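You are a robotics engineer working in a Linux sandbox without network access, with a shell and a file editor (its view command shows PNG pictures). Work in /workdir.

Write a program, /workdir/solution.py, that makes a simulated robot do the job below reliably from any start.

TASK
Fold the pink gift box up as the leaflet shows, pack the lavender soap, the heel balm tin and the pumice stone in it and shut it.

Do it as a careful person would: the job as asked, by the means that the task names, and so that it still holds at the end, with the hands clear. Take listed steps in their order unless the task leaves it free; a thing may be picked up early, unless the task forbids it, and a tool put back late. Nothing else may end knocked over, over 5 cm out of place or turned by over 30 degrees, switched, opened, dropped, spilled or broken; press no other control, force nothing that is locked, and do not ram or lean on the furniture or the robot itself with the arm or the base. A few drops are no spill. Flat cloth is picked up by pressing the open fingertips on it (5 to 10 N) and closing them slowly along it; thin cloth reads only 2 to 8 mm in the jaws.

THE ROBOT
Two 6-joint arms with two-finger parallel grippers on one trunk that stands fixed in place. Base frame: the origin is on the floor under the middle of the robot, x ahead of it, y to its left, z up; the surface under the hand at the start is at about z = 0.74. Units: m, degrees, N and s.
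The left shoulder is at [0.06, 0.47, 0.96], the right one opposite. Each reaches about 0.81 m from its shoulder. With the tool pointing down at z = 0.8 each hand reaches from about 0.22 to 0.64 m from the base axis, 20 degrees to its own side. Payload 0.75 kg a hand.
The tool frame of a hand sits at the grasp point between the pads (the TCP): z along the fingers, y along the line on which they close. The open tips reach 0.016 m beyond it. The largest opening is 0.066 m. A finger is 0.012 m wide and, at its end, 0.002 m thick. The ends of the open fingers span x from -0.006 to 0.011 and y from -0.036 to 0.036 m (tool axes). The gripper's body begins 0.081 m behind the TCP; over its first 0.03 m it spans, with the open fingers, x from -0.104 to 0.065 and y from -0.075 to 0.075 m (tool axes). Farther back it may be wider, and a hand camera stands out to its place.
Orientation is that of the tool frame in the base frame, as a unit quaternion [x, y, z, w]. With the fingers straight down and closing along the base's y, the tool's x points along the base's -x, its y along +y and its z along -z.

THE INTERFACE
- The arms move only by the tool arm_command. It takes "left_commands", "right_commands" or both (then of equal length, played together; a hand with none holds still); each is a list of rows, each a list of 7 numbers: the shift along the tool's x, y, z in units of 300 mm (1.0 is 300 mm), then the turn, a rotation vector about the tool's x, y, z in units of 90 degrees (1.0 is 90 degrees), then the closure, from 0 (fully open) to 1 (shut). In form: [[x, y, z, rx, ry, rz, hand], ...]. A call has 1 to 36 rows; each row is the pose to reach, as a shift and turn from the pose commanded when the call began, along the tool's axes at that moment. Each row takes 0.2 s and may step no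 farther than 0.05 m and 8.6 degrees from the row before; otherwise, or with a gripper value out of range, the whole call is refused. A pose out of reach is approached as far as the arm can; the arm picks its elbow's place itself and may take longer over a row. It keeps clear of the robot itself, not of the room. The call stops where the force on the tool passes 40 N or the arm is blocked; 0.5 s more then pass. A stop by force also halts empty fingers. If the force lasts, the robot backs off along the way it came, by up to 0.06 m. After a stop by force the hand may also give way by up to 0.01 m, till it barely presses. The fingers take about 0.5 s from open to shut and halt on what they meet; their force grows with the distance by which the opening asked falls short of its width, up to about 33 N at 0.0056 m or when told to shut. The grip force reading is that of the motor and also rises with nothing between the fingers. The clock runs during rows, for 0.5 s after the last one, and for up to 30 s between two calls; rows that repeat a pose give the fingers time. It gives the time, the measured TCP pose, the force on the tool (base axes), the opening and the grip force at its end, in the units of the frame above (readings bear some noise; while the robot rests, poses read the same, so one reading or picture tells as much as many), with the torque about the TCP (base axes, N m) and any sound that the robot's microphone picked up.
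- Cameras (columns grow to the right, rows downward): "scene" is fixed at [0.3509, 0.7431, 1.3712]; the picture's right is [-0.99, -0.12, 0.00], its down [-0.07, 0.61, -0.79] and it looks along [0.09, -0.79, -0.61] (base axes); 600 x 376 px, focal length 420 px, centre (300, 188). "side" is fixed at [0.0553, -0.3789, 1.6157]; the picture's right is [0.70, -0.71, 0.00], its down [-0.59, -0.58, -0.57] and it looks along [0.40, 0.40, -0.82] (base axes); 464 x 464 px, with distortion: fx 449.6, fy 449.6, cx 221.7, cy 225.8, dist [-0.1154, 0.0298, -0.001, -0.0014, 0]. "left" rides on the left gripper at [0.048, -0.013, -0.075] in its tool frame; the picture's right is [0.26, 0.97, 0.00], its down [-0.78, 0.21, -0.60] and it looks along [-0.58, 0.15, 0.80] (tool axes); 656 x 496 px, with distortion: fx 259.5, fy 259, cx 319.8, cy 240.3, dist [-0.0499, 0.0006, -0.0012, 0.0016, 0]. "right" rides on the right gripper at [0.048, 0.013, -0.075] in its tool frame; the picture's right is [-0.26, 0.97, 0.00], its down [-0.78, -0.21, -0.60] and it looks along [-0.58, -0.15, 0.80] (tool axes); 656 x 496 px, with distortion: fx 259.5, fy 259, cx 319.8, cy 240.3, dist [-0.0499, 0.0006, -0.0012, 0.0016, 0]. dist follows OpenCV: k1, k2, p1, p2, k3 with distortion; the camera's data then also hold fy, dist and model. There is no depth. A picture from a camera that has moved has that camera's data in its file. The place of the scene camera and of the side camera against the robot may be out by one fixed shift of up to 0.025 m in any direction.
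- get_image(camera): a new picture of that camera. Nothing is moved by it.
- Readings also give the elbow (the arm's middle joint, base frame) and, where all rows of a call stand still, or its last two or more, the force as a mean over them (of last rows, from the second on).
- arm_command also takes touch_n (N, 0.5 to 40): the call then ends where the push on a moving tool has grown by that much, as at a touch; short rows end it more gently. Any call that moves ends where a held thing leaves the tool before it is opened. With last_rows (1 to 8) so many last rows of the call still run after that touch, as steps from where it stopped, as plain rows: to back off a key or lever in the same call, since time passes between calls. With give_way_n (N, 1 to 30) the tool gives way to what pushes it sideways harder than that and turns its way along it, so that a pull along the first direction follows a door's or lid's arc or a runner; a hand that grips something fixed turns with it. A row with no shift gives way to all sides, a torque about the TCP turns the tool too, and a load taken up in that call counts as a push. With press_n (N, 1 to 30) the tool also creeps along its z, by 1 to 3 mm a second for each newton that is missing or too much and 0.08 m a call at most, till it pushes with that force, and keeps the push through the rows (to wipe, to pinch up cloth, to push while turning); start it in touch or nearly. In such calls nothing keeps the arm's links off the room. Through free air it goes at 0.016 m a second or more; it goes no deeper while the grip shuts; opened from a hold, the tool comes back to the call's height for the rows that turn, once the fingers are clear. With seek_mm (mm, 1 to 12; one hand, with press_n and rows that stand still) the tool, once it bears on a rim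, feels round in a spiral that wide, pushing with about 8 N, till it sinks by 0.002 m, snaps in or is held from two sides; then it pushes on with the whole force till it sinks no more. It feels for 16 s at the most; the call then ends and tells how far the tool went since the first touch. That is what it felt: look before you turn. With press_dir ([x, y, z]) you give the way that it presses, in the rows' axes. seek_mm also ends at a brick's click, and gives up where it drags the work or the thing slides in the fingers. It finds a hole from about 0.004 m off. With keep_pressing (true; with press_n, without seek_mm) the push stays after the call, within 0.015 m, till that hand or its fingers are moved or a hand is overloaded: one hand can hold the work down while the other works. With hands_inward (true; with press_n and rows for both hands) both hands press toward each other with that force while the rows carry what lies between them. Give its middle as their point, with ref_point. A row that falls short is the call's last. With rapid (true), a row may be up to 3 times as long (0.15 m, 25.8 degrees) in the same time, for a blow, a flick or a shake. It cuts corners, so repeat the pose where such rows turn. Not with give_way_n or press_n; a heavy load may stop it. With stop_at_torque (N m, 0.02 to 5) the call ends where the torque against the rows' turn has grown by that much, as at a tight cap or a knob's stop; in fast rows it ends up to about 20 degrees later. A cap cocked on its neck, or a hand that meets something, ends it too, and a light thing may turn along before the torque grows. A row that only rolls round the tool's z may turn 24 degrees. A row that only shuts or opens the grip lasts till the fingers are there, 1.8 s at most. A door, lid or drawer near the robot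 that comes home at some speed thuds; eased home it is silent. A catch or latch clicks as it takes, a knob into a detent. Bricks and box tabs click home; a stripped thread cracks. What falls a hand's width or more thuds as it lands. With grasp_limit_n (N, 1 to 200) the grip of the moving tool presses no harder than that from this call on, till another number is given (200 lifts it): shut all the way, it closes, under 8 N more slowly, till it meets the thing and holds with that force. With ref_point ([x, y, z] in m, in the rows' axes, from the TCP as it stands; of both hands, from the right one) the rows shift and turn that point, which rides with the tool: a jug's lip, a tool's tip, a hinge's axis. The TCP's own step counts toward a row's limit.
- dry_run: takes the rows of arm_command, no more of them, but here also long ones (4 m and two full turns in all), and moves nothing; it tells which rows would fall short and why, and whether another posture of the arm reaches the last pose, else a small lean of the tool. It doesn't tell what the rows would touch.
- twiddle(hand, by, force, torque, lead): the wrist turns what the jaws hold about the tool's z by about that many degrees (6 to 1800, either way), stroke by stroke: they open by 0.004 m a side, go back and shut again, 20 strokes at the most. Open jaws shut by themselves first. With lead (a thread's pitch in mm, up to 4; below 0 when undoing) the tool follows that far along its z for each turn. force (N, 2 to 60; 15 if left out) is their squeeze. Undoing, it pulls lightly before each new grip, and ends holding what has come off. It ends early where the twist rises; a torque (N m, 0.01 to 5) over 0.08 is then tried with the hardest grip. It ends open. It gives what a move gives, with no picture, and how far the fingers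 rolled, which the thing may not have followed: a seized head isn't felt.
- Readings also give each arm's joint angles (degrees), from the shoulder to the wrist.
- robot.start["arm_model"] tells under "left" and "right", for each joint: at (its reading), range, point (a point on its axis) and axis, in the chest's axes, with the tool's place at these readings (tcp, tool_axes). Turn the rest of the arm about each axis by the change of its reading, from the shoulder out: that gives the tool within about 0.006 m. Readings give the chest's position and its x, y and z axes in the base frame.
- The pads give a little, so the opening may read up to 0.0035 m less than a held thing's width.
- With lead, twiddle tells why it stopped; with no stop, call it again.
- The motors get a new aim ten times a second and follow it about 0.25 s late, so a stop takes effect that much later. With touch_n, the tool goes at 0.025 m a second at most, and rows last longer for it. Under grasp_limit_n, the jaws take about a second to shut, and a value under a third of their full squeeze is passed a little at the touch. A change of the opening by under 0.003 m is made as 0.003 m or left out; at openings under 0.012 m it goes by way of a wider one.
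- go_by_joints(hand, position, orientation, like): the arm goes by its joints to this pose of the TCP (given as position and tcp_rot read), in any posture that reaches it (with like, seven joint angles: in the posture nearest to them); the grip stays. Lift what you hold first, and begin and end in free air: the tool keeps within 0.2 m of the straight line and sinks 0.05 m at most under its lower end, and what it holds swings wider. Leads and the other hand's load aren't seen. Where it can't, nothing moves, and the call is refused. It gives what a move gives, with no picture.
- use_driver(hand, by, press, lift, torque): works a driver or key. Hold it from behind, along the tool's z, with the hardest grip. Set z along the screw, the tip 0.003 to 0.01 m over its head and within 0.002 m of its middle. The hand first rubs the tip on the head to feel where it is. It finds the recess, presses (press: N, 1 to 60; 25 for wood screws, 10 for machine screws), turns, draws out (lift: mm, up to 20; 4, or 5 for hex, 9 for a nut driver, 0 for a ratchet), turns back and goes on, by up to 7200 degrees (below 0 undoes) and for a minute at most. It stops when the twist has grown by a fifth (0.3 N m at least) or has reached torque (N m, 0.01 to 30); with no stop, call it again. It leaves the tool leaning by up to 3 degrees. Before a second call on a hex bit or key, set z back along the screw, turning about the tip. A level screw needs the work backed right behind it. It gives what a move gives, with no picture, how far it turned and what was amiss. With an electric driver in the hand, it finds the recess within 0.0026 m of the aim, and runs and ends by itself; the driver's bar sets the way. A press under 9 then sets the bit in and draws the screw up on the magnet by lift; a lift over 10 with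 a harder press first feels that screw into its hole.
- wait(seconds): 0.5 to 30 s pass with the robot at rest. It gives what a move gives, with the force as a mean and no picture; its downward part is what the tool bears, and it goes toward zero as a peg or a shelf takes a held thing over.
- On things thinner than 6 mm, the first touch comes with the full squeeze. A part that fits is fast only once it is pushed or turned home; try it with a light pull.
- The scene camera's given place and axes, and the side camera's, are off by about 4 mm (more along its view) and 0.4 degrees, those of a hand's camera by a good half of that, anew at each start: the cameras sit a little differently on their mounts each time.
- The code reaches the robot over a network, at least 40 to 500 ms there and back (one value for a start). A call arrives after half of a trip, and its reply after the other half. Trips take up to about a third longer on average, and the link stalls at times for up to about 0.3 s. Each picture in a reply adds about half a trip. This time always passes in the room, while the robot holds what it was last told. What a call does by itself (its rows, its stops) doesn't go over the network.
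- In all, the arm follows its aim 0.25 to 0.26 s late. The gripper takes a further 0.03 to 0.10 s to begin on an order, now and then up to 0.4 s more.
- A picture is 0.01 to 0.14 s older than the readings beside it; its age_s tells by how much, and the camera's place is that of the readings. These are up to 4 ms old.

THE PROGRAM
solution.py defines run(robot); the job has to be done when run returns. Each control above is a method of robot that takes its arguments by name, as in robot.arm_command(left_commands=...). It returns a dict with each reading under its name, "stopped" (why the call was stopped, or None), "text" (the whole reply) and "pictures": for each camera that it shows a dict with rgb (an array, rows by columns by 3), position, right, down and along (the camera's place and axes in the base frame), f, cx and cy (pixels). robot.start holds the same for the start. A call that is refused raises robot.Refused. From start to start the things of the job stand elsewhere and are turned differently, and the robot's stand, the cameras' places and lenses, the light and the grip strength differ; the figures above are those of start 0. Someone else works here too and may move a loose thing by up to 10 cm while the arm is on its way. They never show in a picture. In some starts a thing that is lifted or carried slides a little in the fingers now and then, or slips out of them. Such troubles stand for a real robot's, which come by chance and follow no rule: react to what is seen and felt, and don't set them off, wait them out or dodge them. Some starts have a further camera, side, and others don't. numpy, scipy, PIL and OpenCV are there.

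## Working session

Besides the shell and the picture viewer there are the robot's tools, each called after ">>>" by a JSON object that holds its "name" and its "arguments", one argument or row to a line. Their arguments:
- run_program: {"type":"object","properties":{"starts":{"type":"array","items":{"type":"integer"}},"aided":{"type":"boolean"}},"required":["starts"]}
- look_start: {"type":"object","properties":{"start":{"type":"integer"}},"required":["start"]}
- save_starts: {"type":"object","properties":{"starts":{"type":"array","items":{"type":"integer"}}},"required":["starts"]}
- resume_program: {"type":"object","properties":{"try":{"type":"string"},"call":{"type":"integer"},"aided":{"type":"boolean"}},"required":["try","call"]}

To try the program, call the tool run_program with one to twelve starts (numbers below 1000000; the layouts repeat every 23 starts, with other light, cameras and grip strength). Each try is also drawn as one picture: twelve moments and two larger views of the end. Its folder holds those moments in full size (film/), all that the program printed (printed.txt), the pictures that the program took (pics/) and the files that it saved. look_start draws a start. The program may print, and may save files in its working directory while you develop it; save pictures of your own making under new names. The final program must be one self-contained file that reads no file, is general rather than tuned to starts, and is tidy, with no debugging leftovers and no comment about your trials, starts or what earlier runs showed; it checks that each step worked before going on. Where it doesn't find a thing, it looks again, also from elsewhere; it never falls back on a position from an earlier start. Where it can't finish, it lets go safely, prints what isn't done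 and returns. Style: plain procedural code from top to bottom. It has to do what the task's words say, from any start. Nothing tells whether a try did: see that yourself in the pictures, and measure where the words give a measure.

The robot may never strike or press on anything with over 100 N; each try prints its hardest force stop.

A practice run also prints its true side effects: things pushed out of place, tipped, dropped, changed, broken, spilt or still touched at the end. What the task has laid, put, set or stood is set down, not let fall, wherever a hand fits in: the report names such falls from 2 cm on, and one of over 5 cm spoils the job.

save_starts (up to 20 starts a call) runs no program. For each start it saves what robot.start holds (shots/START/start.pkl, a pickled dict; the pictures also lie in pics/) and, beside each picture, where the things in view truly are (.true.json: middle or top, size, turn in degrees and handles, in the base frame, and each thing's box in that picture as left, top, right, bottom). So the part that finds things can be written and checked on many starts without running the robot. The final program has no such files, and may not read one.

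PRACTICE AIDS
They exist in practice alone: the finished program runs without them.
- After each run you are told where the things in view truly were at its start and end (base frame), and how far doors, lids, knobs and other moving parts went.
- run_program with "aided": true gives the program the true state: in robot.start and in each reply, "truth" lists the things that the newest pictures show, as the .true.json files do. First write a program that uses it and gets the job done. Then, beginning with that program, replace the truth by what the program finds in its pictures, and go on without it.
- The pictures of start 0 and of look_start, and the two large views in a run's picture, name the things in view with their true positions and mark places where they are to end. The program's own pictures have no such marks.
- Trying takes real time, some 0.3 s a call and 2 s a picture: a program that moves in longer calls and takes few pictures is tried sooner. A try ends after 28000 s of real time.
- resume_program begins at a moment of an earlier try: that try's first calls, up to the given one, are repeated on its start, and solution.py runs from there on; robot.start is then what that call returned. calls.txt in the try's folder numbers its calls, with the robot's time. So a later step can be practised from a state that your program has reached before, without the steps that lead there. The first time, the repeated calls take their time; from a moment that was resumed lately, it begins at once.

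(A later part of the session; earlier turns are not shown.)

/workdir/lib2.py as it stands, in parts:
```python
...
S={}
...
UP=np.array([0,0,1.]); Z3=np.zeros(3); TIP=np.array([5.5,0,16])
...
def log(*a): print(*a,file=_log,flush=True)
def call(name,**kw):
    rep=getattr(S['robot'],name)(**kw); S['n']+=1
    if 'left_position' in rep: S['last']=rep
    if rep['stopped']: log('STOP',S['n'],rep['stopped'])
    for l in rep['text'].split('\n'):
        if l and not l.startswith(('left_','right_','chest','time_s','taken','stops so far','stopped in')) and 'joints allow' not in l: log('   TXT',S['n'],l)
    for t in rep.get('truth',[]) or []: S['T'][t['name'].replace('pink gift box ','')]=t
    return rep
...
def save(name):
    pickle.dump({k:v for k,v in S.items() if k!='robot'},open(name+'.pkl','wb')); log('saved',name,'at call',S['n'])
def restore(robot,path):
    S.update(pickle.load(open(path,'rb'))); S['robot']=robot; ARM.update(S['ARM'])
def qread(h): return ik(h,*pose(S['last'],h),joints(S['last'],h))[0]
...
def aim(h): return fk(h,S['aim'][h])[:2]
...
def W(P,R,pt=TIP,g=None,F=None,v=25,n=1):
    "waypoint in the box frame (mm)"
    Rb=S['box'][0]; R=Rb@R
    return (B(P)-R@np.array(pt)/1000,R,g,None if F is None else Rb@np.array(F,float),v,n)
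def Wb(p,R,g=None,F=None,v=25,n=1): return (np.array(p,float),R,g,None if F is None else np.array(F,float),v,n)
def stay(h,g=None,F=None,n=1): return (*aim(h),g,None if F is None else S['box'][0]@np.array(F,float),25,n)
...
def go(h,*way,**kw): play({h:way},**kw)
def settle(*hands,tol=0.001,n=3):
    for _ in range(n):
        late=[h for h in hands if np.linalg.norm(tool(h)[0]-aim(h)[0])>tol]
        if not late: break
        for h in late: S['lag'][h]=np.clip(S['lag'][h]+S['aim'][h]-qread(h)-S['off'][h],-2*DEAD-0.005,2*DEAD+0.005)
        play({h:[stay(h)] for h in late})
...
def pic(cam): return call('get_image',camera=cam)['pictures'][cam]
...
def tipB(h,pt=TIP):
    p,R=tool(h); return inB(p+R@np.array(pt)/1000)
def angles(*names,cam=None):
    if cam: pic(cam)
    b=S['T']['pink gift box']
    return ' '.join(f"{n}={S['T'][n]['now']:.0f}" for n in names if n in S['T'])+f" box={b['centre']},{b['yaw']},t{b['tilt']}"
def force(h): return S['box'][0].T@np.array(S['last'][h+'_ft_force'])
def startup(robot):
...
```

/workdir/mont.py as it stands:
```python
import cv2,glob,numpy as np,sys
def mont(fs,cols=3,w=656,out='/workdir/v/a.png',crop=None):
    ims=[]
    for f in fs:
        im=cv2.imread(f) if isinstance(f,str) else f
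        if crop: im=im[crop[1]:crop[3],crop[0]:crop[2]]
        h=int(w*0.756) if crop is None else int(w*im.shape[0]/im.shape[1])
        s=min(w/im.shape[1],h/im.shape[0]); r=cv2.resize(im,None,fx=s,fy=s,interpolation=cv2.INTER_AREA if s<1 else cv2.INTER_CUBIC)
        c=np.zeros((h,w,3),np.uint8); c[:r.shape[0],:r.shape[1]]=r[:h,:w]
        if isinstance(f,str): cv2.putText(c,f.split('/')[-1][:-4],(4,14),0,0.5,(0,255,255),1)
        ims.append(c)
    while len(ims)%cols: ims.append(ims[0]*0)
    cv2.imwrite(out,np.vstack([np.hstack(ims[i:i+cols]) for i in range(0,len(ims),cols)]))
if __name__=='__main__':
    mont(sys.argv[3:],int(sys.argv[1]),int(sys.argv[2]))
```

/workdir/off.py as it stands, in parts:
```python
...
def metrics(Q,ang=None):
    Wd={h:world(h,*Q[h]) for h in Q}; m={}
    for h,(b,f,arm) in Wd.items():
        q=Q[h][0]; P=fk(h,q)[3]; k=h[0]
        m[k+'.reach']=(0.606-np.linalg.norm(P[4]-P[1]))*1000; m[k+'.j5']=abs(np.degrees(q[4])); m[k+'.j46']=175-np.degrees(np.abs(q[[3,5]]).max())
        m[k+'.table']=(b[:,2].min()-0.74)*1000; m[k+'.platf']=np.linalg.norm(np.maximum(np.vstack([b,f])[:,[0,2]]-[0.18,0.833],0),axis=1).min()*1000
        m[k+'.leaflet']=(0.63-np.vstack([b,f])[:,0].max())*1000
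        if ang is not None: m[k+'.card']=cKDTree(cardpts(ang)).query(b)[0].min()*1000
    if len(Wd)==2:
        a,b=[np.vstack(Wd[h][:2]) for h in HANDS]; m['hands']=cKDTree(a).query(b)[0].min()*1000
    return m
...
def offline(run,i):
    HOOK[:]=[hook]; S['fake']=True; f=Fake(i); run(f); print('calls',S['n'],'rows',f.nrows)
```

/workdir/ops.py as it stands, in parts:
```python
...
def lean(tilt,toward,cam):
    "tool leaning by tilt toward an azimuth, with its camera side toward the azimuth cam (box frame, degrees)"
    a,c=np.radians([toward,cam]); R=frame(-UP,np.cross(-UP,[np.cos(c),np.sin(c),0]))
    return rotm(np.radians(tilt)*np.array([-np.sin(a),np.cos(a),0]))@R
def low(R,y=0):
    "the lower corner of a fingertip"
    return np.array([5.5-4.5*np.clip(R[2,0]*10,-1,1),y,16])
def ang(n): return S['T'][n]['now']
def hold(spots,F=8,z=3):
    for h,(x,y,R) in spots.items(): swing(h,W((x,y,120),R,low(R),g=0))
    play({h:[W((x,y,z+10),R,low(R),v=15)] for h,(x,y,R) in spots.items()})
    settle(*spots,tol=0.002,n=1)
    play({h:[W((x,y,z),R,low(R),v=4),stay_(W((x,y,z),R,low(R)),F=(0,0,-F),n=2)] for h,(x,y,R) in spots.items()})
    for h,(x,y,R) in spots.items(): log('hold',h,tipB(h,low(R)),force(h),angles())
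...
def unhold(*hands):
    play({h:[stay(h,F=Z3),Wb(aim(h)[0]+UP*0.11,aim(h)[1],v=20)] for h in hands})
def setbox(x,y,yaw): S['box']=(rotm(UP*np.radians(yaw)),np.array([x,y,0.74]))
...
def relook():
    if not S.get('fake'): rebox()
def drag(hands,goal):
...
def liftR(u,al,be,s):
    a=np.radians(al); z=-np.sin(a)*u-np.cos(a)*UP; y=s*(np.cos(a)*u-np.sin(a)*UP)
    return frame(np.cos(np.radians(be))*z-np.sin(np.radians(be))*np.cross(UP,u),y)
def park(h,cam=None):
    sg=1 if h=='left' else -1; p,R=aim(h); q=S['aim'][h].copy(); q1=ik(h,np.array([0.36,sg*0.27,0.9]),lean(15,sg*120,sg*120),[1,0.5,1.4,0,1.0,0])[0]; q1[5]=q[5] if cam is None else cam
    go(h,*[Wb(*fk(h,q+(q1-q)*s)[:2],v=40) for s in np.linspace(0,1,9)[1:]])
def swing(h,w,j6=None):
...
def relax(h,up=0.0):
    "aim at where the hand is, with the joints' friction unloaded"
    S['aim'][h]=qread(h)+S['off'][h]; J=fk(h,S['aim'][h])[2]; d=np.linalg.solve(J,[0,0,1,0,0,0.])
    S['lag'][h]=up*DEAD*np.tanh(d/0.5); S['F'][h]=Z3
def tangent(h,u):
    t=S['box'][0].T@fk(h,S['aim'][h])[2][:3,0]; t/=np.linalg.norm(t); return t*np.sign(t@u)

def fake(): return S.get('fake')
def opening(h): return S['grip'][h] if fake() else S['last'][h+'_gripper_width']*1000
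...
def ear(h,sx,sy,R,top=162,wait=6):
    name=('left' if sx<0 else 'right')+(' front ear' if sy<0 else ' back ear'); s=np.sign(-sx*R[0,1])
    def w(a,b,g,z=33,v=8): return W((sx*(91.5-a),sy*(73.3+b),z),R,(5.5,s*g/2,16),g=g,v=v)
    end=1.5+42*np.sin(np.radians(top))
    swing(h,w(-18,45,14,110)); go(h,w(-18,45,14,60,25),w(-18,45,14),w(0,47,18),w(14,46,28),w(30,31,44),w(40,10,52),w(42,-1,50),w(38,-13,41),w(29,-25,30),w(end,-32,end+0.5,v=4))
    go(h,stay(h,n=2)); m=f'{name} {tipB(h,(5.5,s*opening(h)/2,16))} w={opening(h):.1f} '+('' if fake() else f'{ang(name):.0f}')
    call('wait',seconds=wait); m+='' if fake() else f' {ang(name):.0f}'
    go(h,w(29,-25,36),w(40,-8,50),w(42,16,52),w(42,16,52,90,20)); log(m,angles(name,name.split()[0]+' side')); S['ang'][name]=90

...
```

View /workdir/runs/020_start6/film.png

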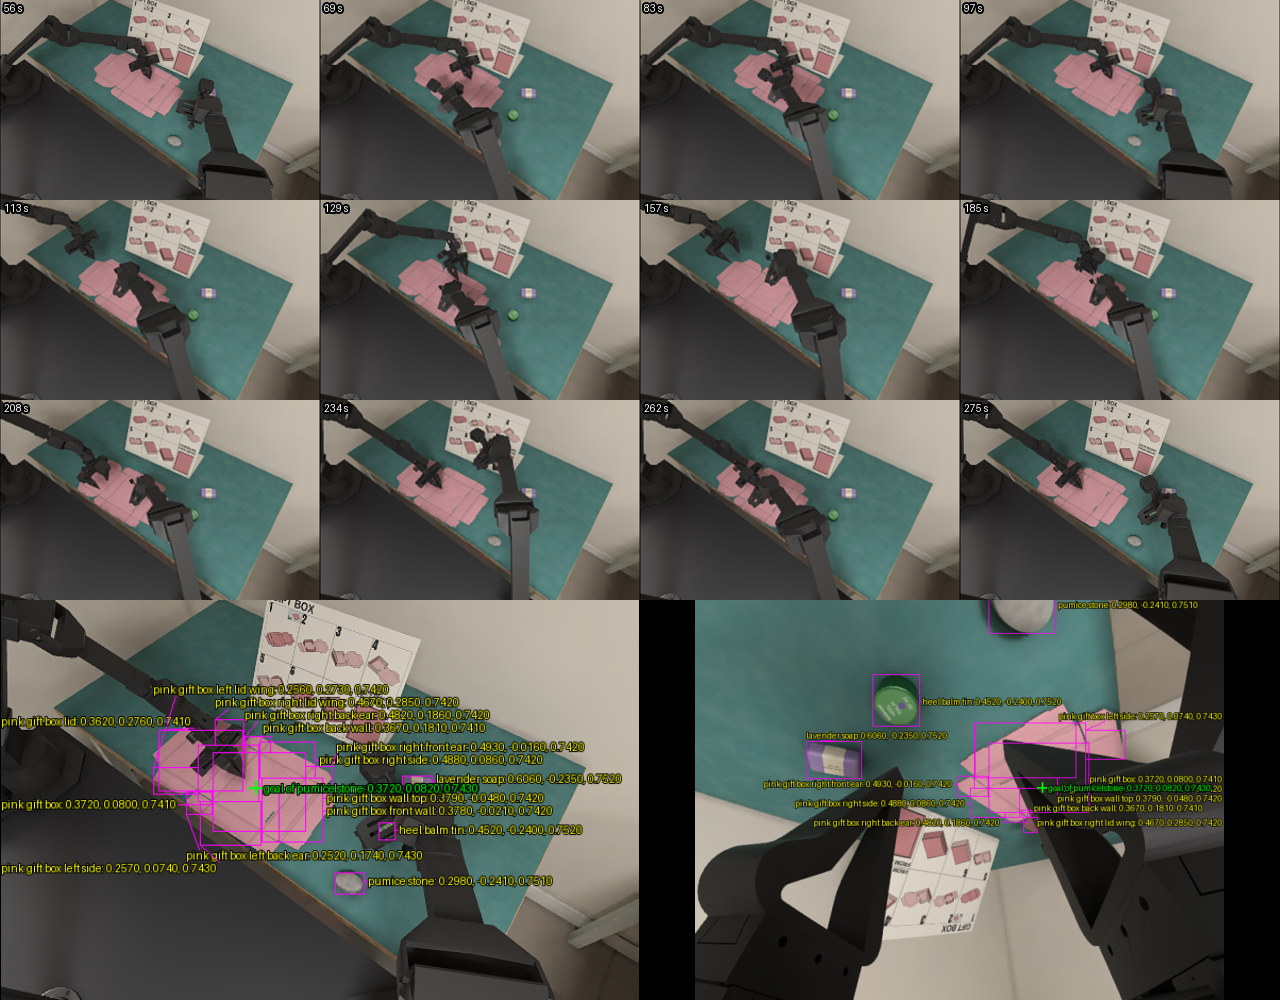

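```bash
cd /workdir && cat >> ops.py <<'E'

def axes(u,th):
    a=np.radians(th); return u*np.cos(a)+UP*np.sin(a),UP*np.cos(a)-u*np.sin(a)
def tilt(h,holder,name,u,hinge,L,along,al,be,s,top=55,N=5,raised=0,wait=3):
    "creases the flap that the holder pins, by lifting the opposite edge"
    u=np.array(u,float); O=np.array([*hinge,1.5])+along*np.abs(np.cross(UP,u)); R=liftR(u,al,be,s); pt=low(R,33*s)
    slope=np.radians(al+5); down=-np.sin(slope)*u-np.cos(slope)*UP
    def tip(): d=tipB(h,pt)-O; return np.array([d@u-L,d@np.cross(UP,u),d[2]+1.5])
    def where(): d=tipB(h,pt)-O; return np.array([np.hypot(d@u,d[2]),np.degrees(np.arctan2(d[2],d@u))])
    swing(h,W(O+(L+4)*u+100*UP,R,pt,g=66))
    go(h,W(O+(L+4)*u+40*UP,R,pt,g=66,F=Z3),W(O+(L+4)*u+6*UP,R,pt,v=10)); settle(h)
    if raised: go(h,W(O+(L-6)*u+4*UP,R,pt,v=4)); m=f'{name} near {tip()}'
    else: go(h,W(O+(L+4)*u-2*UP,R,pt,v=3,F=(0,0,-1))); m=f'{name} touch {tip()}'
    relax(h,0.5); go(h,stay(h),stay(h,F=tangent(h,-u)*(2.5 if raised else 4),n=3)); S['aim'][h]=qread(h)+S['off'][h]; m+=f' push {tip()} {angles()}'
    P=tipB(h,pt); L1=(P-O)@u
    def arc(th,N):
        e,n=axes(u,th); return W(P+L1*(e-u)+down*(0 if raised else np.interp(th,[15,45],[0,12])),R,pt,F=-N*e+n*min(1,th/10),v=14)
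    go(h,stay(h,F=-N*u,n=2),*[arc(t,N*np.interp(t,[20,45],[1,0.3])) for t in [1,2.5,*np.linspace(5,top,16)]])
    log(m,'|',where(),force(h),force(holder),angles(name)); call('wait',seconds=wait); m=f'  held {where()} {angles(name)}'
    go(h,*[arc(t,0) for t in np.linspace(top,12,10)]); m+=f' back {where()} {angles(name)}'
    p,R1=aim(h); go(h,Wb(p+S['box'][0]@u*0.025,R1,v=10),Wb(p+S['box'][0]@u*0.025+UP*0.1,R1)); park(h)
    p,R1=aim(holder); go(holder,stay(holder,F=Z3,n=4),Wb(p+UP*0.04+S['box'][0]@u*0.003,R1,v=4),Wb(p+UP*0.11,R1)); log(m,'set',angles(name))
def overfold(h,name,along,L,top,al,be,s,wait=8,Fc=3,th0=22):
    _,o,u,_=PANELS[name]; u=np.array([*u,0.]); O=np.array([*o,1.5])+along*np.abs(np.cross(UP,u)); R=liftR(u,al,be,s); pt=low(R,33*s); r=L-11
    slope=np.radians(al+5); down=-np.sin(slope)*u-np.cos(slope)*UP
    def arc(th,F,v=8):
        e,n=axes(u,th); g=np.interp(th,[60,110],[66,26])
        P=O+r*e-1.5*n if th>85-al else O+L*e-1.5*n+12*down
        return W(P,R,low(R,g/2*s),g=g,F=F[0]*e+F[1]*n,v=v)
    def where():
        d=tipB(h,low(R,opening(h)/2*s))-O; return np.array([np.hypot(d@u,d[2]),(np.degrees(np.arctan2(d[2],d@u)+1.5/np.hypot(d@u,d[2]))+90)%360-90])
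    swing(h,W(O+(L+8)*u+100*UP,R,pt,g=66))
    go(h,W(O+(L+8)*u+35*UP,R,pt),W(O+(L+8)*u+4*UP,R,pt,v=8)); settle(h,tol=0.002)
    go(h,*[arc(t,(-4*np.interp(t,[30,70],[1,0]),Fc*np.interp(t,[th0,th0+15],[0,1])),v=5) for t in np.linspace(th0,70,7)],*[arc(t,(0,Fc)) for t in np.linspace(80,top,8)]); m=f'{name} over {where()} {angles(name)} {force(h)}'
    extra=0
    for _ in range(3):
        e=top-where()[1]
        if e<2: break
        extra+=min(e,8); go(h,arc(top+extra,(0,Fc))); m+=f' more {where()} {0 if fake() else ang(name):.0f}'
    call('wait',seconds=wait); m+=f' held {where()} {0 if fake() else ang(name):.0f}'
    go(h,*[arc(t,(0,0),v=10) for t in np.linspace(top-10,70,6)],W(O+r*0.5*u+90*UP,R,pt)); log(m,'set',angles(name))
    S.setdefault('ang',{})[name]=90
E
cat > solution.py <<'E'
import sys; sys.path.insert(0,'/workdir')
from ops import *
def run(robot):
    if fake(): startup(robot); S['ang']={}
    else: restore(robot,'/workdir/runs/016_start6/cal.pkl')
    hold({'left':(0,30,lean(17,110,110))},F=6); drag(['left'],np.array([0.402,0.036,0])); unhold('left'); relook()
    if fake(): setbox(0.41,0.03,0)
    hold({'left':(120,40,lean(17,90,90))},F=12); relook(); save('A')
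    tilt('right','left','right side',(-1,0,0),(91.5,0),231,-30,8,18,1); relook(); park('left')
    hold({'right':(-120,-40,lean(12,-90,-90))},F=12); relook(); save('B')
    tilt('left','right','left side',(1,0,0),(-91.5,0),231,30,8,25,-1,raised=1,top=52); relook()
    hold({'right':(-35,-15,lean(22,-113,99))},F=10); relook(); save('C')
    overfold('left','right side',22,48,152,8,28,-1); relook(); park('left'); unhold('right'); park('right')
    hold({'left':(40,14,lean(22,85,-130))},F=10); relook(); save('D')
    overfold('right','left side',-20,48,152,8,24,1); relook(); park('right'); save('E')
if __name__=='__main__':
    import off; off.offline(run,int(sys.argv[1]))
E
python3 solution.py 6
```

```text
  tight ['swing:48', 'hold:11', 'run:8'] {'l.reach': 12, 'l.leaflet': 22}
  tight ['hold:12', 'run:8', 'offline:65'] {'l.reach': 14, 'l.leaflet': 22}
  tight ['hold:14', 'run:8', 'offline:65'] {'l.leaflet': 22}
  tight ['tilt:117', 'run:9', 'offline:65'] {'l.reach': 13, 'l.leaflet': 22}
  tight ['swing:48', 'tilt:105', 'run:11'] {'l.leaflet': 16}
  tight ['tilt:106', 'run:11', 'offline:65'] {'l.leaflet': 16}
  tight ['tilt:107', 'run:11', 'offline:65'] {'l.leaflet': 20}
  tight ['tilt:116', 'run:11', 'offline:65'] {'l.reach': 1, 'l.leaflet': 6}
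  tight ['park:39', 'tilt:116', 'run:11'] {'l.reach': 9, 'l.leaflet': 8}
  tight ['swing:48', 'overfold:127', 'run:13'] {'l.leaflet': 12}
  tight ['overfold:128', 'run:13', 'offline:65'] {'l.leaflet': 12}
  tight ['overfold:129', 'run:13', 'offline:65'] {'l.leaflet': 17}
  tight ['overfold:128', 'run:15', 'offline:65'] {'r.platf': 25}
  tight ['overfold:129', 'run:15', 'offline:65'] {'hands': 17}
  tight ['overfold:136', 'run:15', 'offline:65'] {'hands': 20}
calls 69 rows 665
```

```bash
cd /workdir && sed -i "s|m\[k+'.leaflet'\]=(0.63-np.vstack(\[b,f\])\[:,0\].max())\*1000|m[k+'.leaflet']=(0.63-(np.vstack([b,f])@[1,0,-0.25]+0.185).max())*1000|" off.py && sed -i 's/\[0.402,0.036,0\]/[0.394,0.046,0]/; s/setbox(0.41,0.03,0)/setbox(0.402,0.04,0)/' solution.py && python3 solution.py 6
```

```text
  tight ['tilt:106', 'run:9', 'offline:65'] {'r.platf': 21}
  tight ['tilt:108', 'run:9', 'offline:65'] {'r.platf': 20}
  tight ['tilt:109', 'run:9', 'offline:65'] {'r.platf': 20}
  tight ['tilt:113', 'run:9', 'offline:65'] {'r.platf': 20}
  tight ['tilt:116', 'run:9', 'offline:65'] {'r.platf': 23}
  tight ['hold:12', 'run:10', 'offline:65'] {'r.platf': 24}
  tight ['hold:14', 'run:10', 'offline:65'] {'r.platf': 24}
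  tight ['tilt:116', 'run:11', 'offline:65'] {'l.reach': 13}
  tight ['tilt:117', 'run:11', 'offline:65'] {'r.platf': 24}
  tight ['overfold:128', 'run:15', 'offline:65'] {'r.platf': 17}
  tight ['overfold:129', 'run:15', 'offline:65'] {'r.platf': 21, 'hands': 17}
  tight ['overfold:136', 'run:15', 'offline:65'] {'hands': 20}
calls 69 rows 664
```

>>> {"name": "resume_program", "arguments": {
  "try": "016_start6",
  "call": 16,
  "aided": true
}}

```text
start 6: the program ran to its end; ended at 221 s after 72 calls; force stops 0; side effects: gift box is still touched; picture: runs/021_start6/film.png
truly, at the start (base frame, m): pink gift box middle [0.462, -0.007, 0.741], turned 1.0 degrees; lavender soap middle [0.606, -0.235, 0.752], turned -60.0 degrees; pink gift box inside top [0.462, -0.005, 0.743], turned 1.0 degrees; heel balm tin middle [0.452, -0.24, 0.752], turned -107.0 degrees; pumice stone middle [0.298, -0.241, 0.751], turned -73.0 degrees; pink gift box left side middle [0.346, -0.008, 0.741], turned to 0.0 degrees (shut 90.0, open 0.0); pink gift box left back ear middle [0.345, 0.092, 0.741], turned to 0.0 degrees (shut 90.0, open 0.0); pink gift box back wall middle [0.46, 0.094, 0.741], turned to -0.0 degrees (shut 90.0, open 0.0); pink gift box left front ear middle [0.347, -0.11, 0.741], turned to -0.0 degrees (shut 90.0, open 0.0); pink gift box left lid wing middle [0.354, 0.191, 0.741], turned to 0.0 degrees (shut 90.0, open 0.0); pink gift box lid middle [0.459, 0.19, 0.741], turned to 0.0 degrees (shut 90.0, open 0.0); pink gift box front wall middle [0.463, -0.107, 0.741], turned to -0.0 degrees (shut 90.0, open 0.0); pink gift box wall top middle [0.463, -0.135, 0.741], turned to -0.0 degrees (shut 90.0, open 0.0); pink gift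 box right side middle [0.577, -0.005, 0.741], turned to 0.0 degrees (shut 90.0, open 0.0); pink gift box inner wall middle [0.463, -0.162, 0.741], turned to 0.0 degrees (shut 90.0, open 0.0); pink gift box right back ear middle [0.576, 0.095, 0.741], turned to 0.0 degrees (shut 90.0, open 0.0)
truly, at the end (base frame, m): pink gift box middle [0.408, 0.041, 0.741], turned 1.0 degrees; lavender soap middle [0.606, -0.235, 0.752], turned -60.0 degrees; pink gift box inside top [0.408, 0.042, 0.743], turned 1.0 degrees; heel balm tin middle [0.452, -0.24, 0.752], turned -107.0 degrees; pumice stone middle [0.298, -0.241, 0.751], turned -73.0 degrees; pink gift box right side middle [0.502, 0.043, 0.766], turned to 84.9 degrees (shut 90.0, open 0.0); pink gift box back wall middle [0.406, 0.141, 0.742], turned to 0.0 degrees (shut 90.0, open 0.0); pink gift box right back ear middle [0.503, 0.143, 0.765], turned to -7.9 degrees (shut 90.0, open 0.0); pink gift box front wall middle [0.411, -0.06, 0.742], turned to 0.0 degrees (shut 90.0, open 0.0); pink gift box left side middle [0.317, 0.038, 0.766], turned to 90.0 degrees (shut 90.0, open 0.0); pink gift box right front ear middle [0.509, -0.059, 0.765], turned to -7.9 degrees (shut 90.0, open 0.0); pink gift box wall top middle [0.412, -0.088, 0.742], turned to -0.0 degrees (shut 90.0, open 0.0); pink gift box left back ear middle [0.303, 0.135, 0.765], turned to -25.1 degrees (shut 90.0, open 0.0); pink gift box lid middle [0.403, 0.237, 0.742], turned to -0.0 degrees (shut 90.0, open 0.0); pink gift box inner wall middle [0.412, -0.114, 0.742], turned to -0.0 degrees (shut 90.0, open 0.0); pink gift box left front ear middle [0.307, -0.062, 0.766], turned to -25.1 degrees (shut 90.0, open 0.0)
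truly, parts that move: pink gift box left side turns from 90 (shut) to 0 (open) degrees: 0 at the start, -0.1 to 152.6 on the way, 90 at the end; pink gift box left back ear turns from 90 (shut) to 0 (open) degrees: 0 at the start, -51.4 to 0.2 on the way, -25.1 at the end; pink gift box back wall turns from 90 (shut) to 0 (open) degrees: -0 at the start, -0 to 13.3 on the way, 0 at the end; pink gift box left front ear turns from 90 (shut) to 0 (open) degrees: -0 at the start, -51.5 to 1.2 on the way, -25.1 at the end; pink gift box left lid wing turns from 90 (shut) to 0 (open) degrees: 0 at the start, 0 to 1.1 on the way, 1.1 at the end; pink gift box lid turns from 90 (shut) to 0 (open) degrees: 0 at the start, 0 to 0.1 on the way, -0 at the end; pink gift box front wall turns from 90 (shut) to 0 (open) degrees: -0 at the start, -0 to 1.3 on the way, 0 at the end; pink gift box wall top turns from 90 (shut) to 0 (open) degrees: -0 at the start, -0.1 to -0 on the way, -0 at the end
```

```bash
cd /workdir && ./L 1 330
```

```text
/workdir/runs/021_start6
hold left [-2.7 31.7 2.1] [-5.7 7.2 17.9] box=[0.462, -0.008, 0.741],1.0,t0
dragged [0.4 0. 0.] box=[0.407, 0.038, 0.741],-1.0,t0 [(([-0., 30., 3.]), ([1.7, 31.7, 2.7]))]
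hold left [120.6 40. 2.1] [2.9 -2. 19.8] box=[0.408, 0.038, 0.742],-1.0,t0
saved A at call 26
right side touch [5.3 1.5 1.] push [-0. 4.1 1.] box=[0.408, 0.038, 0.742],-1.0,t0 | [210.9 54.4] [-6.6 -8.5 -2.4] [3. -3.4 20.] right side=2 box=[0.408, 0.036, 0.744],0.0,t2
 held [211.1 54.4] right side=2 box=[0.408, 0.036, 0.744],0.0,t2 back [229. 12.] right side=2 box=[0.408, 0.036, 0.744],0.0,t2 set right side=4 box=[0.408, 0.037, 0.742],0.0,t0
hold right [-121.5 -39.6 3.2] [1.4 2.2 23.1] box=[0.408, 0.037, 0.742],0.0,t0
saved B at call 44
left side near [-1.4 2. 3.5] push [-1.4 1.9 3.4] box=[0.408, 0.037, 0.742],0.0,t0 | [228.8 51.2] [12. -7.2 -0.7] [0.9 0. 25.4] left side=47 box=[0.376, 0.037, 0.812],-1.0,t48
 held [228.5 51.4] left side=48 box=[0.376, 0.037, 0.812],-1.0,t48 back [228.9 12.2] left side=1 box=[0.408, 0.038, 0.743],0.0,t1 set left side=9 box=[0.406, 0.036, 0.742],1.0,t0
hold right [-34.4 -14.8 4.8] [-1.8 -1.9 21.1] box=[0.406, 0.037, 0.741],1.0,t0
saved C at call 62
right side over [34.4 138.8] right side=135 box=[0.404, 0.039, 0.741],3.0,t0 [8.2 -3.3 3.9] more [34. 139.3] 136 more [32.1 141.9] 138 more [29.2 144.9] 141 held [29.2 147.] 144 set right side=85 box=[0.404, 0.039, 0.741],3.0,t0
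hold left [38.5 13.7 3.4] [-2.8 4.9 19.5] box=[0.404, 0.038, 0.741],3.0,t0
saved D at call 77
left side over [37.7 143.7] left side=138 box=[0.408, 0.04, 0.741],2.0,t0 [-9.8 -9.1 12.2] more [37.9 148.6] 143 more [38.3 151.5] 146 held [38.5 156.7] 153 set left side=90 box=[0.408, 0.041, 0.741],1.0,t0
saved E at call 88
```

```bash
cd /workdir && ls runs/021_start6/pics | head -80 | tr '\n' ' '; cat runs/021_start6/calls.txt | sed -n 26,62p | cut -c1-120
```

```text
26 50.0 s arm_command
27 56.0 s arm_command
28 58.0 s arm_command
29 58.9 s arm_command
30 59.8 s arm_command
31 60.7 s arm_command
32 62.0 s arm_command
33 63.5 s arm_command
34 68.2 s arm_command
35 71.8 s wait
36 76.3 s arm_command
37 78.4 s arm_command
38 81.1 s arm_command
39 85.4 s arm_command
40 88.2 s arm_command
41 90.8 s arm_command
42 93.1 s arm_command
43 94.0 s arm_command
44 95.7 s arm_command
45 103.7 s arm_command
46 104.8 s arm_command
47 106.8 s arm_command
48 107.8 s arm_command
49 108.7 s arm_command
50 109.5 s arm_command
51 110.8 s arm_command
52 112.3 s arm_command
53 117.0 s arm_command
54 120.7 s wait
55 125.2 s arm_command
56 127.2 s arm_command
57 130.2 s arm_command
58 134.4 s arm_command
59 142.0 s arm_command
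60 144.3 s arm_command
61 145.1 s arm_command
62 147.0 s arm_commandls: cannot access 'runs/021_start6/pics': No such file or directory
```

View /workdir/runs/021_start6/film.png

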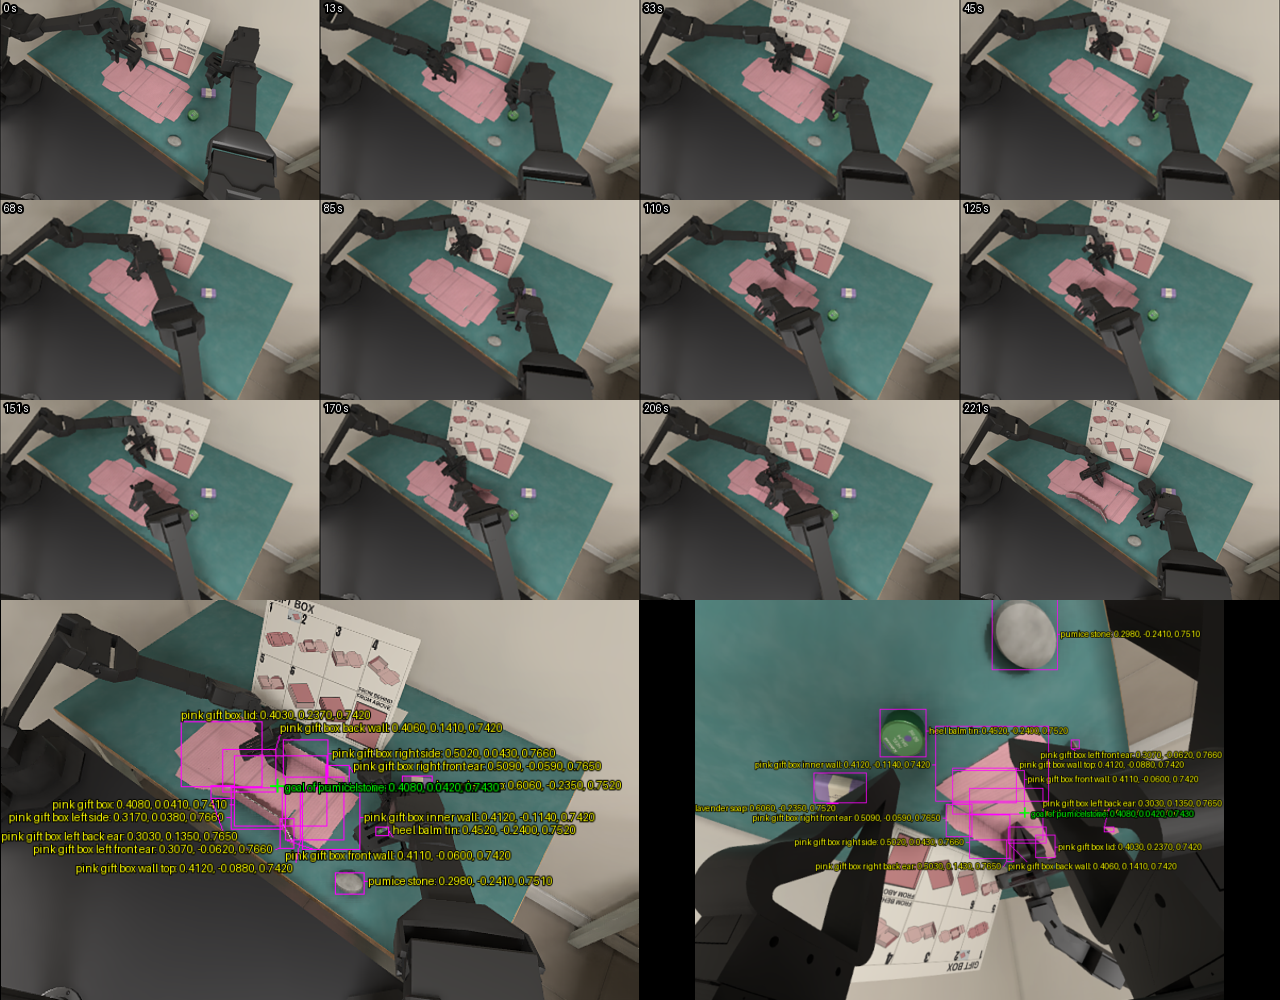

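```bash
cd /workdir && cat > solution.py <<'E'
import sys; sys.path.insert(0,'/workdir')
from ops import *
def trial(h,u,hinge,L,along,al,be,s,N,top,rows,push=4,touch=True):
    u=np.array(u,float); O=np.array([*hinge,1.5])+along*np.abs(np.cross(UP,u)); R=liftR(u,al,be,s); pt=low(R,33*s)
    def tip(): d=tipB(h,pt)-O; return np.array([d@u-L,d@np.cross(UP,u),d[2]+1.5])
    def st(): b=S['T']['pink gift box']; return f"t{b['tilt']} r{ang('right side'):.0f} l{ang('left side'):.0f}"
    go(h,W(O+(L+4)*u+30*UP,R,pt,g=66,F=Z3),W(O+(L+4)*u+6*UP,R,pt,v=10)); settle(h)
    go(h,W(O+(L+4)*u-2*UP,R,pt,v=3,F=(0,0,-1))); m=f'al{al} N{N} rows{rows} {tip()}'
    relax(h,0.5); go(h,stay(h),stay(h,F=tangent(h,-u)*push,n=3)); S['aim'][h]=qread(h)+S['off'][h]; m+=f' {tip()}'
    P=tipB(h,pt); L1=(P-O)@u
    def arc(th,N):
        e,n=axes(u,th); return W(P+L1*(e-u),R,pt,F=-N*e+n*min(1,th/10),v=30)
    go(h,stay(h,F=-N*u,n=2),*[arc(t,N) for t in top*np.linspace(0,1,rows+1)[1:]**1.3]); m+=f' | {tip()} {force(h)} {st()}'
    call('wait',seconds=2); m+=f' | {st()}'
    go(h,*[arc(t,N*t/top) for t in np.linspace(top,0.5,6)],W(O+(L+12)*u+3*UP,R,pt,F=Z3,v=6)); log(m,angles()); relook()
def run(robot):
    restore(robot,'/workdir/runs/021_start6/A.pkl')
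    R=liftR(np.array([-1.,0,0]),8,18,1); swing('right',W((-144,-30,100),R,low(R,33),g=66))
    for al,N,rows in ((8,5,6),(8,8,6),(8,11,6),(8,5,14),(8,8,14),(14,5,6),(14,8,6),(0,8,6),(8,3,6),(8,8,3)):
        trial('right',(-1,0,0),(91.5,0),231,-30,al,18,1,N,9,rows)
E
```

```text
(no output)
```

>>> {"name": "resume_program", "arguments": {
  "try": "021_start6",
  "call": 26,
  "aided": true
}}

```text
start 6: the program ran to its end; ended at 203 s after 89 calls; force stops 0; side effects: gift box right side is still touched; picture: runs/022_start6/film.png
truly, at the start (base frame, m): pink gift box middle [0.462, -0.007, 0.741], turned 1.0 degrees; lavender soap middle [0.606, -0.235, 0.752], turned -60.0 degrees; pink gift box inside top [0.462, -0.005, 0.743], turned 1.0 degrees; heel balm tin middle [0.452, -0.24, 0.752], turned -107.0 degrees; pumice stone middle [0.298, -0.241, 0.751], turned -73.0 degrees; pink gift box left side middle [0.346, -0.008, 0.741], turned to 0.0 degrees (shut 90.0, open 0.0); pink gift box left back ear middle [0.345, 0.092, 0.741], turned to 0.0 degrees (shut 90.0, open 0.0); pink gift box back wall middle [0.46, 0.094, 0.741], turned to -0.0 degrees (shut 90.0, open 0.0); pink gift box left front ear middle [0.347, -0.11, 0.741], turned to -0.0 degrees (shut 90.0, open 0.0); pink gift box left lid wing middle [0.354, 0.191, 0.741], turned to 0.0 degrees (shut 90.0, open 0.0); pink gift box lid middle [0.459, 0.19, 0.741], turned to 0.0 degrees (shut 90.0, open 0.0); pink gift box front wall middle [0.463, -0.107, 0.741], turned to -0.0 degrees (shut 90.0, open 0.0); pink gift box wall top middle [0.463, -0.135, 0.741], turned to -0.0 degrees (shut 90.0, open 0.0); pink gift box right side middle [0.577, -0.005,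 0.741], turned to 0.0 degrees (shut 90.0, open 0.0); pink gift box inner wall middle [0.463, -0.162, 0.741], turned to 0.0 degrees (shut 90.0, open 0.0); pink gift box right back ear middle [0.576, 0.095, 0.741], turned to 0.0 degrees (shut 90.0, open 0.0)
truly, at the end (base frame, m): pink gift box middle [0.42, 0.033, 0.742], turned 4.0 degrees; lavender soap middle [0.606, -0.235, 0.752], turned -60.0 degrees; pink gift box inside top [0.42, 0.035, 0.743], turned 4.0 degrees; heel balm tin middle [0.452, -0.24, 0.752], turned -107.0 degrees; pumice stone middle [0.298, -0.241, 0.751], turned -73.0 degrees; pink gift box left side middle [0.305, 0.024, 0.742], turned to 1.3 degrees (shut 90.0, open 0.0); pink gift box right side middle [0.536, 0.041, 0.741], turned to -0.0 degrees (shut 90.0, open 0.0); pink gift box right back ear middle [0.528, 0.141, 0.742], turned to 0.5 degrees (shut 90.0, open 0.0); pink gift box left front ear middle [0.312, -0.078, 0.742], turned to -0.1 degrees (shut 90.0, open 0.0); pink gift box left back ear middle [0.298, 0.124, 0.742], turned to -0.1 degrees (shut 90.0, open 0.0); pink gift box back wall middle [0.413, 0.133, 0.742], turned to 0.0 degrees (shut 90.0, open 0.0); pink gift box right front ear middle [0.543, -0.061, 0.742], turned to 0.0 degrees (shut 90.0, open 0.0); pink gift box front wall middle [0.427, -0.068, 0.742], turned to 0.3 degrees (shut 90.0, open 0.0); pink gift box wall top middle [0.429, -0.095, 0.742], turned to -0.0 degrees (shut 90.0, open 0.0); pink gift box right lid wing middle [0.511, 0.239, 0.742], turned to 1.0 degrees (shut 90.0, open 0.0); leaflet middle [0.71, 0.113, 0.873], turned -85.0 degrees
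truly, parts that move: pink gift box left side turns from 90 (shut) to 0 (open) degrees: 0 at the start, 0 to 3.3 on the way, 1.3 at the end; pink gift box left back ear turns from 90 (shut) to 0 (open) degrees: 0 at the start, -0.1 to 0 on the way, -0.1 at the end; pink gift box back wall turns from 90 (shut) to 0 (open) degrees: -0 at the start, -0 to 2.5 on the way, 0 at the end; pink gift box left front ear turns from 90 (shut) to 0 (open) degrees: -0 at the start, -0.1 to -0 on the way, -0.1 at the end; pink gift box left lid wing turns from 90 (shut) to 0 (open) degrees: 0 at the start, 0 to 0 on the way, 0 at the end; pink gift box lid turns from 90 (shut) to 0 (open) degrees: 0 at the start, 0 to 0 on the way, -0 at the end; pink gift box front wall turns from 90 (shut) to 0 (open) degrees: -0 at the start, -0 to 0.5 on the way, 0.3 at the end; pink gift box wall top turns from 90 (shut) to 0 (open) degrees: -0 at the start, -0 to -0 on the way, -0 at the end
```

```bash
cd /workdir && ./L 1 330
```

```text
/workdir/runs/022_start6
al8 N5 rows6 [5.3 0.4 0.9] [-1.8 3.9 1.1] | [-5.3 7.1 33.4] [-6.1 -3.3 -5.1] t8 r8 l2 | t8 r8 l2 box=[0.409, 0.037, 0.742],0.0,t0
al8 N8 rows6 [3.8 -1.4 0.6] [1.9 -0. 1.1] | [-5.8 4.5 33.8] [-8.4 -1.8 -4.1] t8 r8 l2 | t8 r8 l2 box=[0.41, 0.036, 0.742],0.0,t0
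al8 N11 rows6 [4.2 0.2 0.7] [-2.2 3.4 0.8] | [-10.7 10.2 32.2] [-11.6 -2.5 -4.2] t8 r8 l1 | t8 r8 l2 box=[0.416, 0.035, 0.742],2.0,t0
al8 N5 rows14 [3.4 -0.5 1.1] [-1. 2.7 0.9] | [-5. 5.3 35.7] [-4.3 -0.6 -4.6] t8 r8 l2 | t8 r8 l2 box=[0.416, 0.035, 0.742],2.0,t0
al8 N8 rows14 [4.6 1.5 0.8] [-1.9 5.2 0.9] | [-6. 8.6 34.3] [-8.1 -1.4 -5.1] t8 r8 l2 | t8 r8 l2 box=[0.417, 0.034, 0.742],3.0,t0
al14 N5 rows6 [4.4 -0.5 1.] [-1.5 3. 1.1] | [-5.1 4.2 35.3] [-5.6 -1.9 -4.8] t8 r8 l2 | t8 r8 l2 box=[0.417, 0.034, 0.742],3.0,t0
al14 N8 rows6 [4.5 -0.8 1.] [-1. 3.7 1.] | [-5.7 6.7 32.8] [-8.2 -2.6 -5.] t8 r8 l2 | t8 r8 l2 box=[0.418, 0.033, 0.742],3.0,t0
al0 N8 rows6 [3.9 -1.7 3.3] [-1.9 1.9 2.9] | [-6.2 5.1 34.2] [-10.5 -4.5 -3.4] t7 r7 l3 | t7 r7 l3 box=[0.419, 0.034, 0.742],4.0,t0
al8 N3 rows6 [5.5 -0.5 0.8] [3.6 1.6 1.1] | [-9.7 4.2 39.7] [0.6 0.4 -4.5] t0 r-0 l1 | t0 r-0 l1 box=[0.419, 0.034, 0.741],4.0,t0
al8 N8 rows3 [2.7 -0.5 0.8] [-1.8 2.7 1.1] | [-5.6 5.5 34.8] [-9.8 -2.3 -4.] t8 r8 l2 | t8 r8 l2 box=[0.42, 0.033, 0.742],4.0,t0
```

```bash
cd /workdir && python3 - <<'E'
s=open('ops.py').read()
s=s.replace("swing(h,w(-18,45,14,110)); go(h,w(-18,45,14,60,25),w(-18,45,14),w(0,47,18)","swing(h,w(-36,36,8,110)); go(h,w(-36,36,8,60,25),w(-36,36,8),w(-18,45,10),w(0,47,18)")
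open('ops.py','w').write(s)
E
cat > solution.py <<'E'
import sys; sys.path.insert(0,'/workdir')
from ops import *
def run(robot):
    if fake(): startup(robot); S['ang']={'left side':90,'right side':90}; setbox(0.408,0.041,1); hold({'left':(40,14,lean(22,85,-130))},F=10)
    else: restore(robot,'/workdir/runs/021_start6/E.pkl')
    unhold('left'); park('left'); hold({'right':(0,-50,lean(22,-100,99))},F=8); relook()
    for sx in (1,-1): ear('left',sx,1,lean(15,90,90)); relook(); pic('left')
    park('left'); unhold('right'); park('right'); hold({'left':(0,55,lean(28,100,-100))},F=10); relook(); save('E')
    for sx in (1,-1): ear('right',sx,-1,lean(20,-90,-90)); relook(); pic('right')
    park('right'); pic('scene'); pic('right'); save('F'); log(angles(*[n for n in PANELS if 'ear' in n or 'side' in n]))
if __name__=='__main__':
    import off; off.offline(run,int(sys.argv[1]))
E
python3 solution.py 6
```

```text
  tight ['swing:48', 'ear:92', 'run:9'] {'r.reach': 11}
  tight ['ear:92', 'run:9', 'offline:65'] {'r.reach': 13}
  tight ['ear:93', 'run:9', 'offline:65'] {'r.reach': 13}
calls 58 rows 504
```

>>> {"name": "resume_program", "arguments": {
  "try": "021_start6",
  "call": 88,
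  "aided": true
}}

```text
start 6: the program crashed; ended at 302 s after 25 calls; force stops 1, the hardest at 41 N; side effects: gift box left back ear is still touched; gift box does not stay where it was left; picture: runs/023_start6/film.png
truly, at the start (base frame, m): pink gift box middle [0.462, -0.007, 0.741], turned 1.0 degrees; lavender soap middle [0.606, -0.235, 0.752], turned -60.0 degrees; pink gift box inside top [0.462, -0.005, 0.743], turned 1.0 degrees; heel balm tin middle [0.452, -0.24, 0.752], turned -107.0 degrees; pumice stone middle [0.298, -0.241, 0.751], turned -73.0 degrees; pink gift box left side middle [0.346, -0.008, 0.741], turned to 0.0 degrees (shut 90.0, open 0.0); pink gift box left back ear middle [0.345, 0.092, 0.741], turned to 0.0 degrees (shut 90.0, open 0.0); pink gift box back wall middle [0.46, 0.094, 0.741], turned to -0.0 degrees (shut 90.0, open 0.0); pink gift box left front ear middle [0.347, -0.11, 0.741], turned to -0.0 degrees (shut 90.0, open 0.0); pink gift box left lid wing middle [0.354, 0.191, 0.741], turned to 0.0 degrees (shut 90.0, open 0.0); pink gift box lid middle [0.459, 0.19, 0.741], turned to 0.0 degrees (shut 90.0, open 0.0); pink gift box front wall middle [0.463, -0.107, 0.741], turned to -0.0 degrees (shut 90.0, open 0.0); pink gift box wall top middle [0.463, -0.135, 0.741], turned to -0.0 degrees (shut 90.0, open 0.0); pink gift box right side middle [0.577, -0.005, 0.741], turned to 0.0 degrees (shut 90.0, open 0.0); pink gift box inner wall middle [0.463, -0.162, 0.741], turned to 0.0 degrees (shut 90.0, open 0.0); pink gift box right back ear middle [0.576, 0.095, 0.741], turned to 0.0 degrees (shut 90.0, open 0.0)
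truly, at the end (base frame, m): pink gift box middle [0.512, 0.188, 0.745], turned 114.0 degrees; lavender soap middle [0.606, -0.235, 0.752], turned -60.0 degrees; pink gift box inside top [0.511, 0.188, 0.746], turned 114.0 degrees; heel balm tin middle [0.452, -0.24, 0.752], turned -107.0 degrees; pumice stone middle [0.298, -0.241, 0.751], turned -73.0 degrees; pink gift box left back ear middle [0.45, 0.079, 0.757], turned to -3.4 degrees (shut 90.0, open 0.0); pink gift box back wall middle [0.42, 0.148, 0.741], turned to 2.6 degrees (shut 90.0, open 0.0); pink gift box left lid wing middle [0.373, 0.011, 0.742], turned to 1.1 degrees (shut 90.0, open 0.0); pink gift box left side middle [0.541, 0.121, 0.761], turned to 139.1 degrees (shut 90.0, open 0.0); pink gift box lid middle [0.333, 0.109, 0.742], turned to 0.1 degrees (shut 90.0, open 0.0); pink gift box right back ear middle [0.382, 0.234, 0.764], turned to 2.2 degrees (shut 90.0, open 0.0); pink gift box lid flap middle [0.25, 0.072, 0.742], turned to 1.0 degrees (shut 90.0, open 0.0); pink gift box right lid wing middle [0.288, 0.204, 0.742], turned to 1.4 degrees (shut 90.0, open 0.0); pink gift box right side middle [0.473, 0.276, 0.769], turned to 79.7 degrees (shut 90.0, open 0.0); pink gift box left front ear middle [0.636, 0.155, 0.773], turned to -21.3 degrees (shut 90.0, open 0.0); pink gift box front wall middle [0.605, 0.229, 0.751], turned to 2.2 degrees (shut 90.0, open 0.0)
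truly, parts that move: pink gift box left side turns from 90 (shut) to 0 (open) degrees: 0 at the start, -0.1 to 152.6 on the way, 139.1 at the end; pink gift box left back ear turns from 90 (shut) to 0 (open) degrees: 0 at the start, -56.5 to 26.5 on the way, -3.4 at the end; pink gift box back wall turns from 90 (shut) to 0 (open) degrees: -0 at the start, -12.9 to 13.3 on the way, 2.6 at the end; pink gift box left front ear turns from 90 (shut) to 0 (open) degrees: -0 at the start, -51.5 to 1.2 on the way, -21.3 at the end; pink gift box left lid wing turns from 90 (shut) to 0 (open) degrees: 0 at the start, 0 to 1.1 on the way, 1.1 at the end; pink gift box lid turns from 90 (shut) to 0 (open) degrees: 0 at the start, -0.9 to 9.9 on the way, 0.1 at the end; pink gift box front wall turns from 90 (shut) to 0 (open) degrees: -0 at the start, -3.9 to 4.5 on the way, 2.2 at the end; pink gift box wall top turns from 90 (shut) to 0 (open) degrees: -0 at the start, -0.1 to 0.5 on the way, 0.5 at the end
Traceback (most recent call last):
  File "solution.py", line 9, in run
    for sx in (1,-1): ear('right',sx,-1,lean(20,-90,-90)); relook(); pic('right')
                      ~~~^^^^^^^^^^^^^^^^^^^^^^^^^^^^^^^^
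  File "/workdir/ops.py", line 92, in ear
    swing(h,w(-36,36,8,110)); go(h,w(-36,36,8,60,25),w(-36,36,8),w(-18,45,10),w(0,47,18),w(14,46,28),w(30,31,44),w(40,10,52),w(42,-1,50),w(38,-13,41),w(29,-25,30),w(end,-32,end+0.5,v=4))
    ~~~~~^^^^^^^^^^^^^^^^^^^
  File "/workdir/ops.py", line 46, in swing
    if best is None: raise RuntimeError(f'no posture {h} {w[0]}')
                     ^^^^^^^^^^^^^^^^^^^^^^^^^^^^^^^^^^^^^^^^^^^^
RuntimeError: no posture right [0.6 0.4 0.9]
```

```bash
cd /workdir && ./L 1 330; ls runs/023_start6/pics; python3 mont.py 3 520 runs/023_start6/pics/*.png
```

```text
/workdir/runs/023_start6
hold right [-2.8 -49.6 5.] [-1.3 -3.5 23.5] box=[0.409, 0.041, 0.741],2.0,t0
right back ear [102.7 73.6 32.9] w=14.8 12 12 right back ear=2 right side=85 box=[0.411, 0.041, 0.741],0.0,t0
STOP 102 stopped in row 23 (left hand): the force on the tool passed its limit at 41 N (the readings are from after the stop); the commanded pose is now the measured one
left back ear [-60.7 103. 31.4] w=14.8 22 22 left back ear=6 left side=99 box=[0.434, 0.018, 0.769],0.0,t14
hold left [6.1 48.2 20.9] [-0.3 1.5 24.7] box=[0.512, 0.188, 0.745],114.0,t3
saved E at call 113
133_left.json
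133_left.png
141_left.json
141_left.png
```

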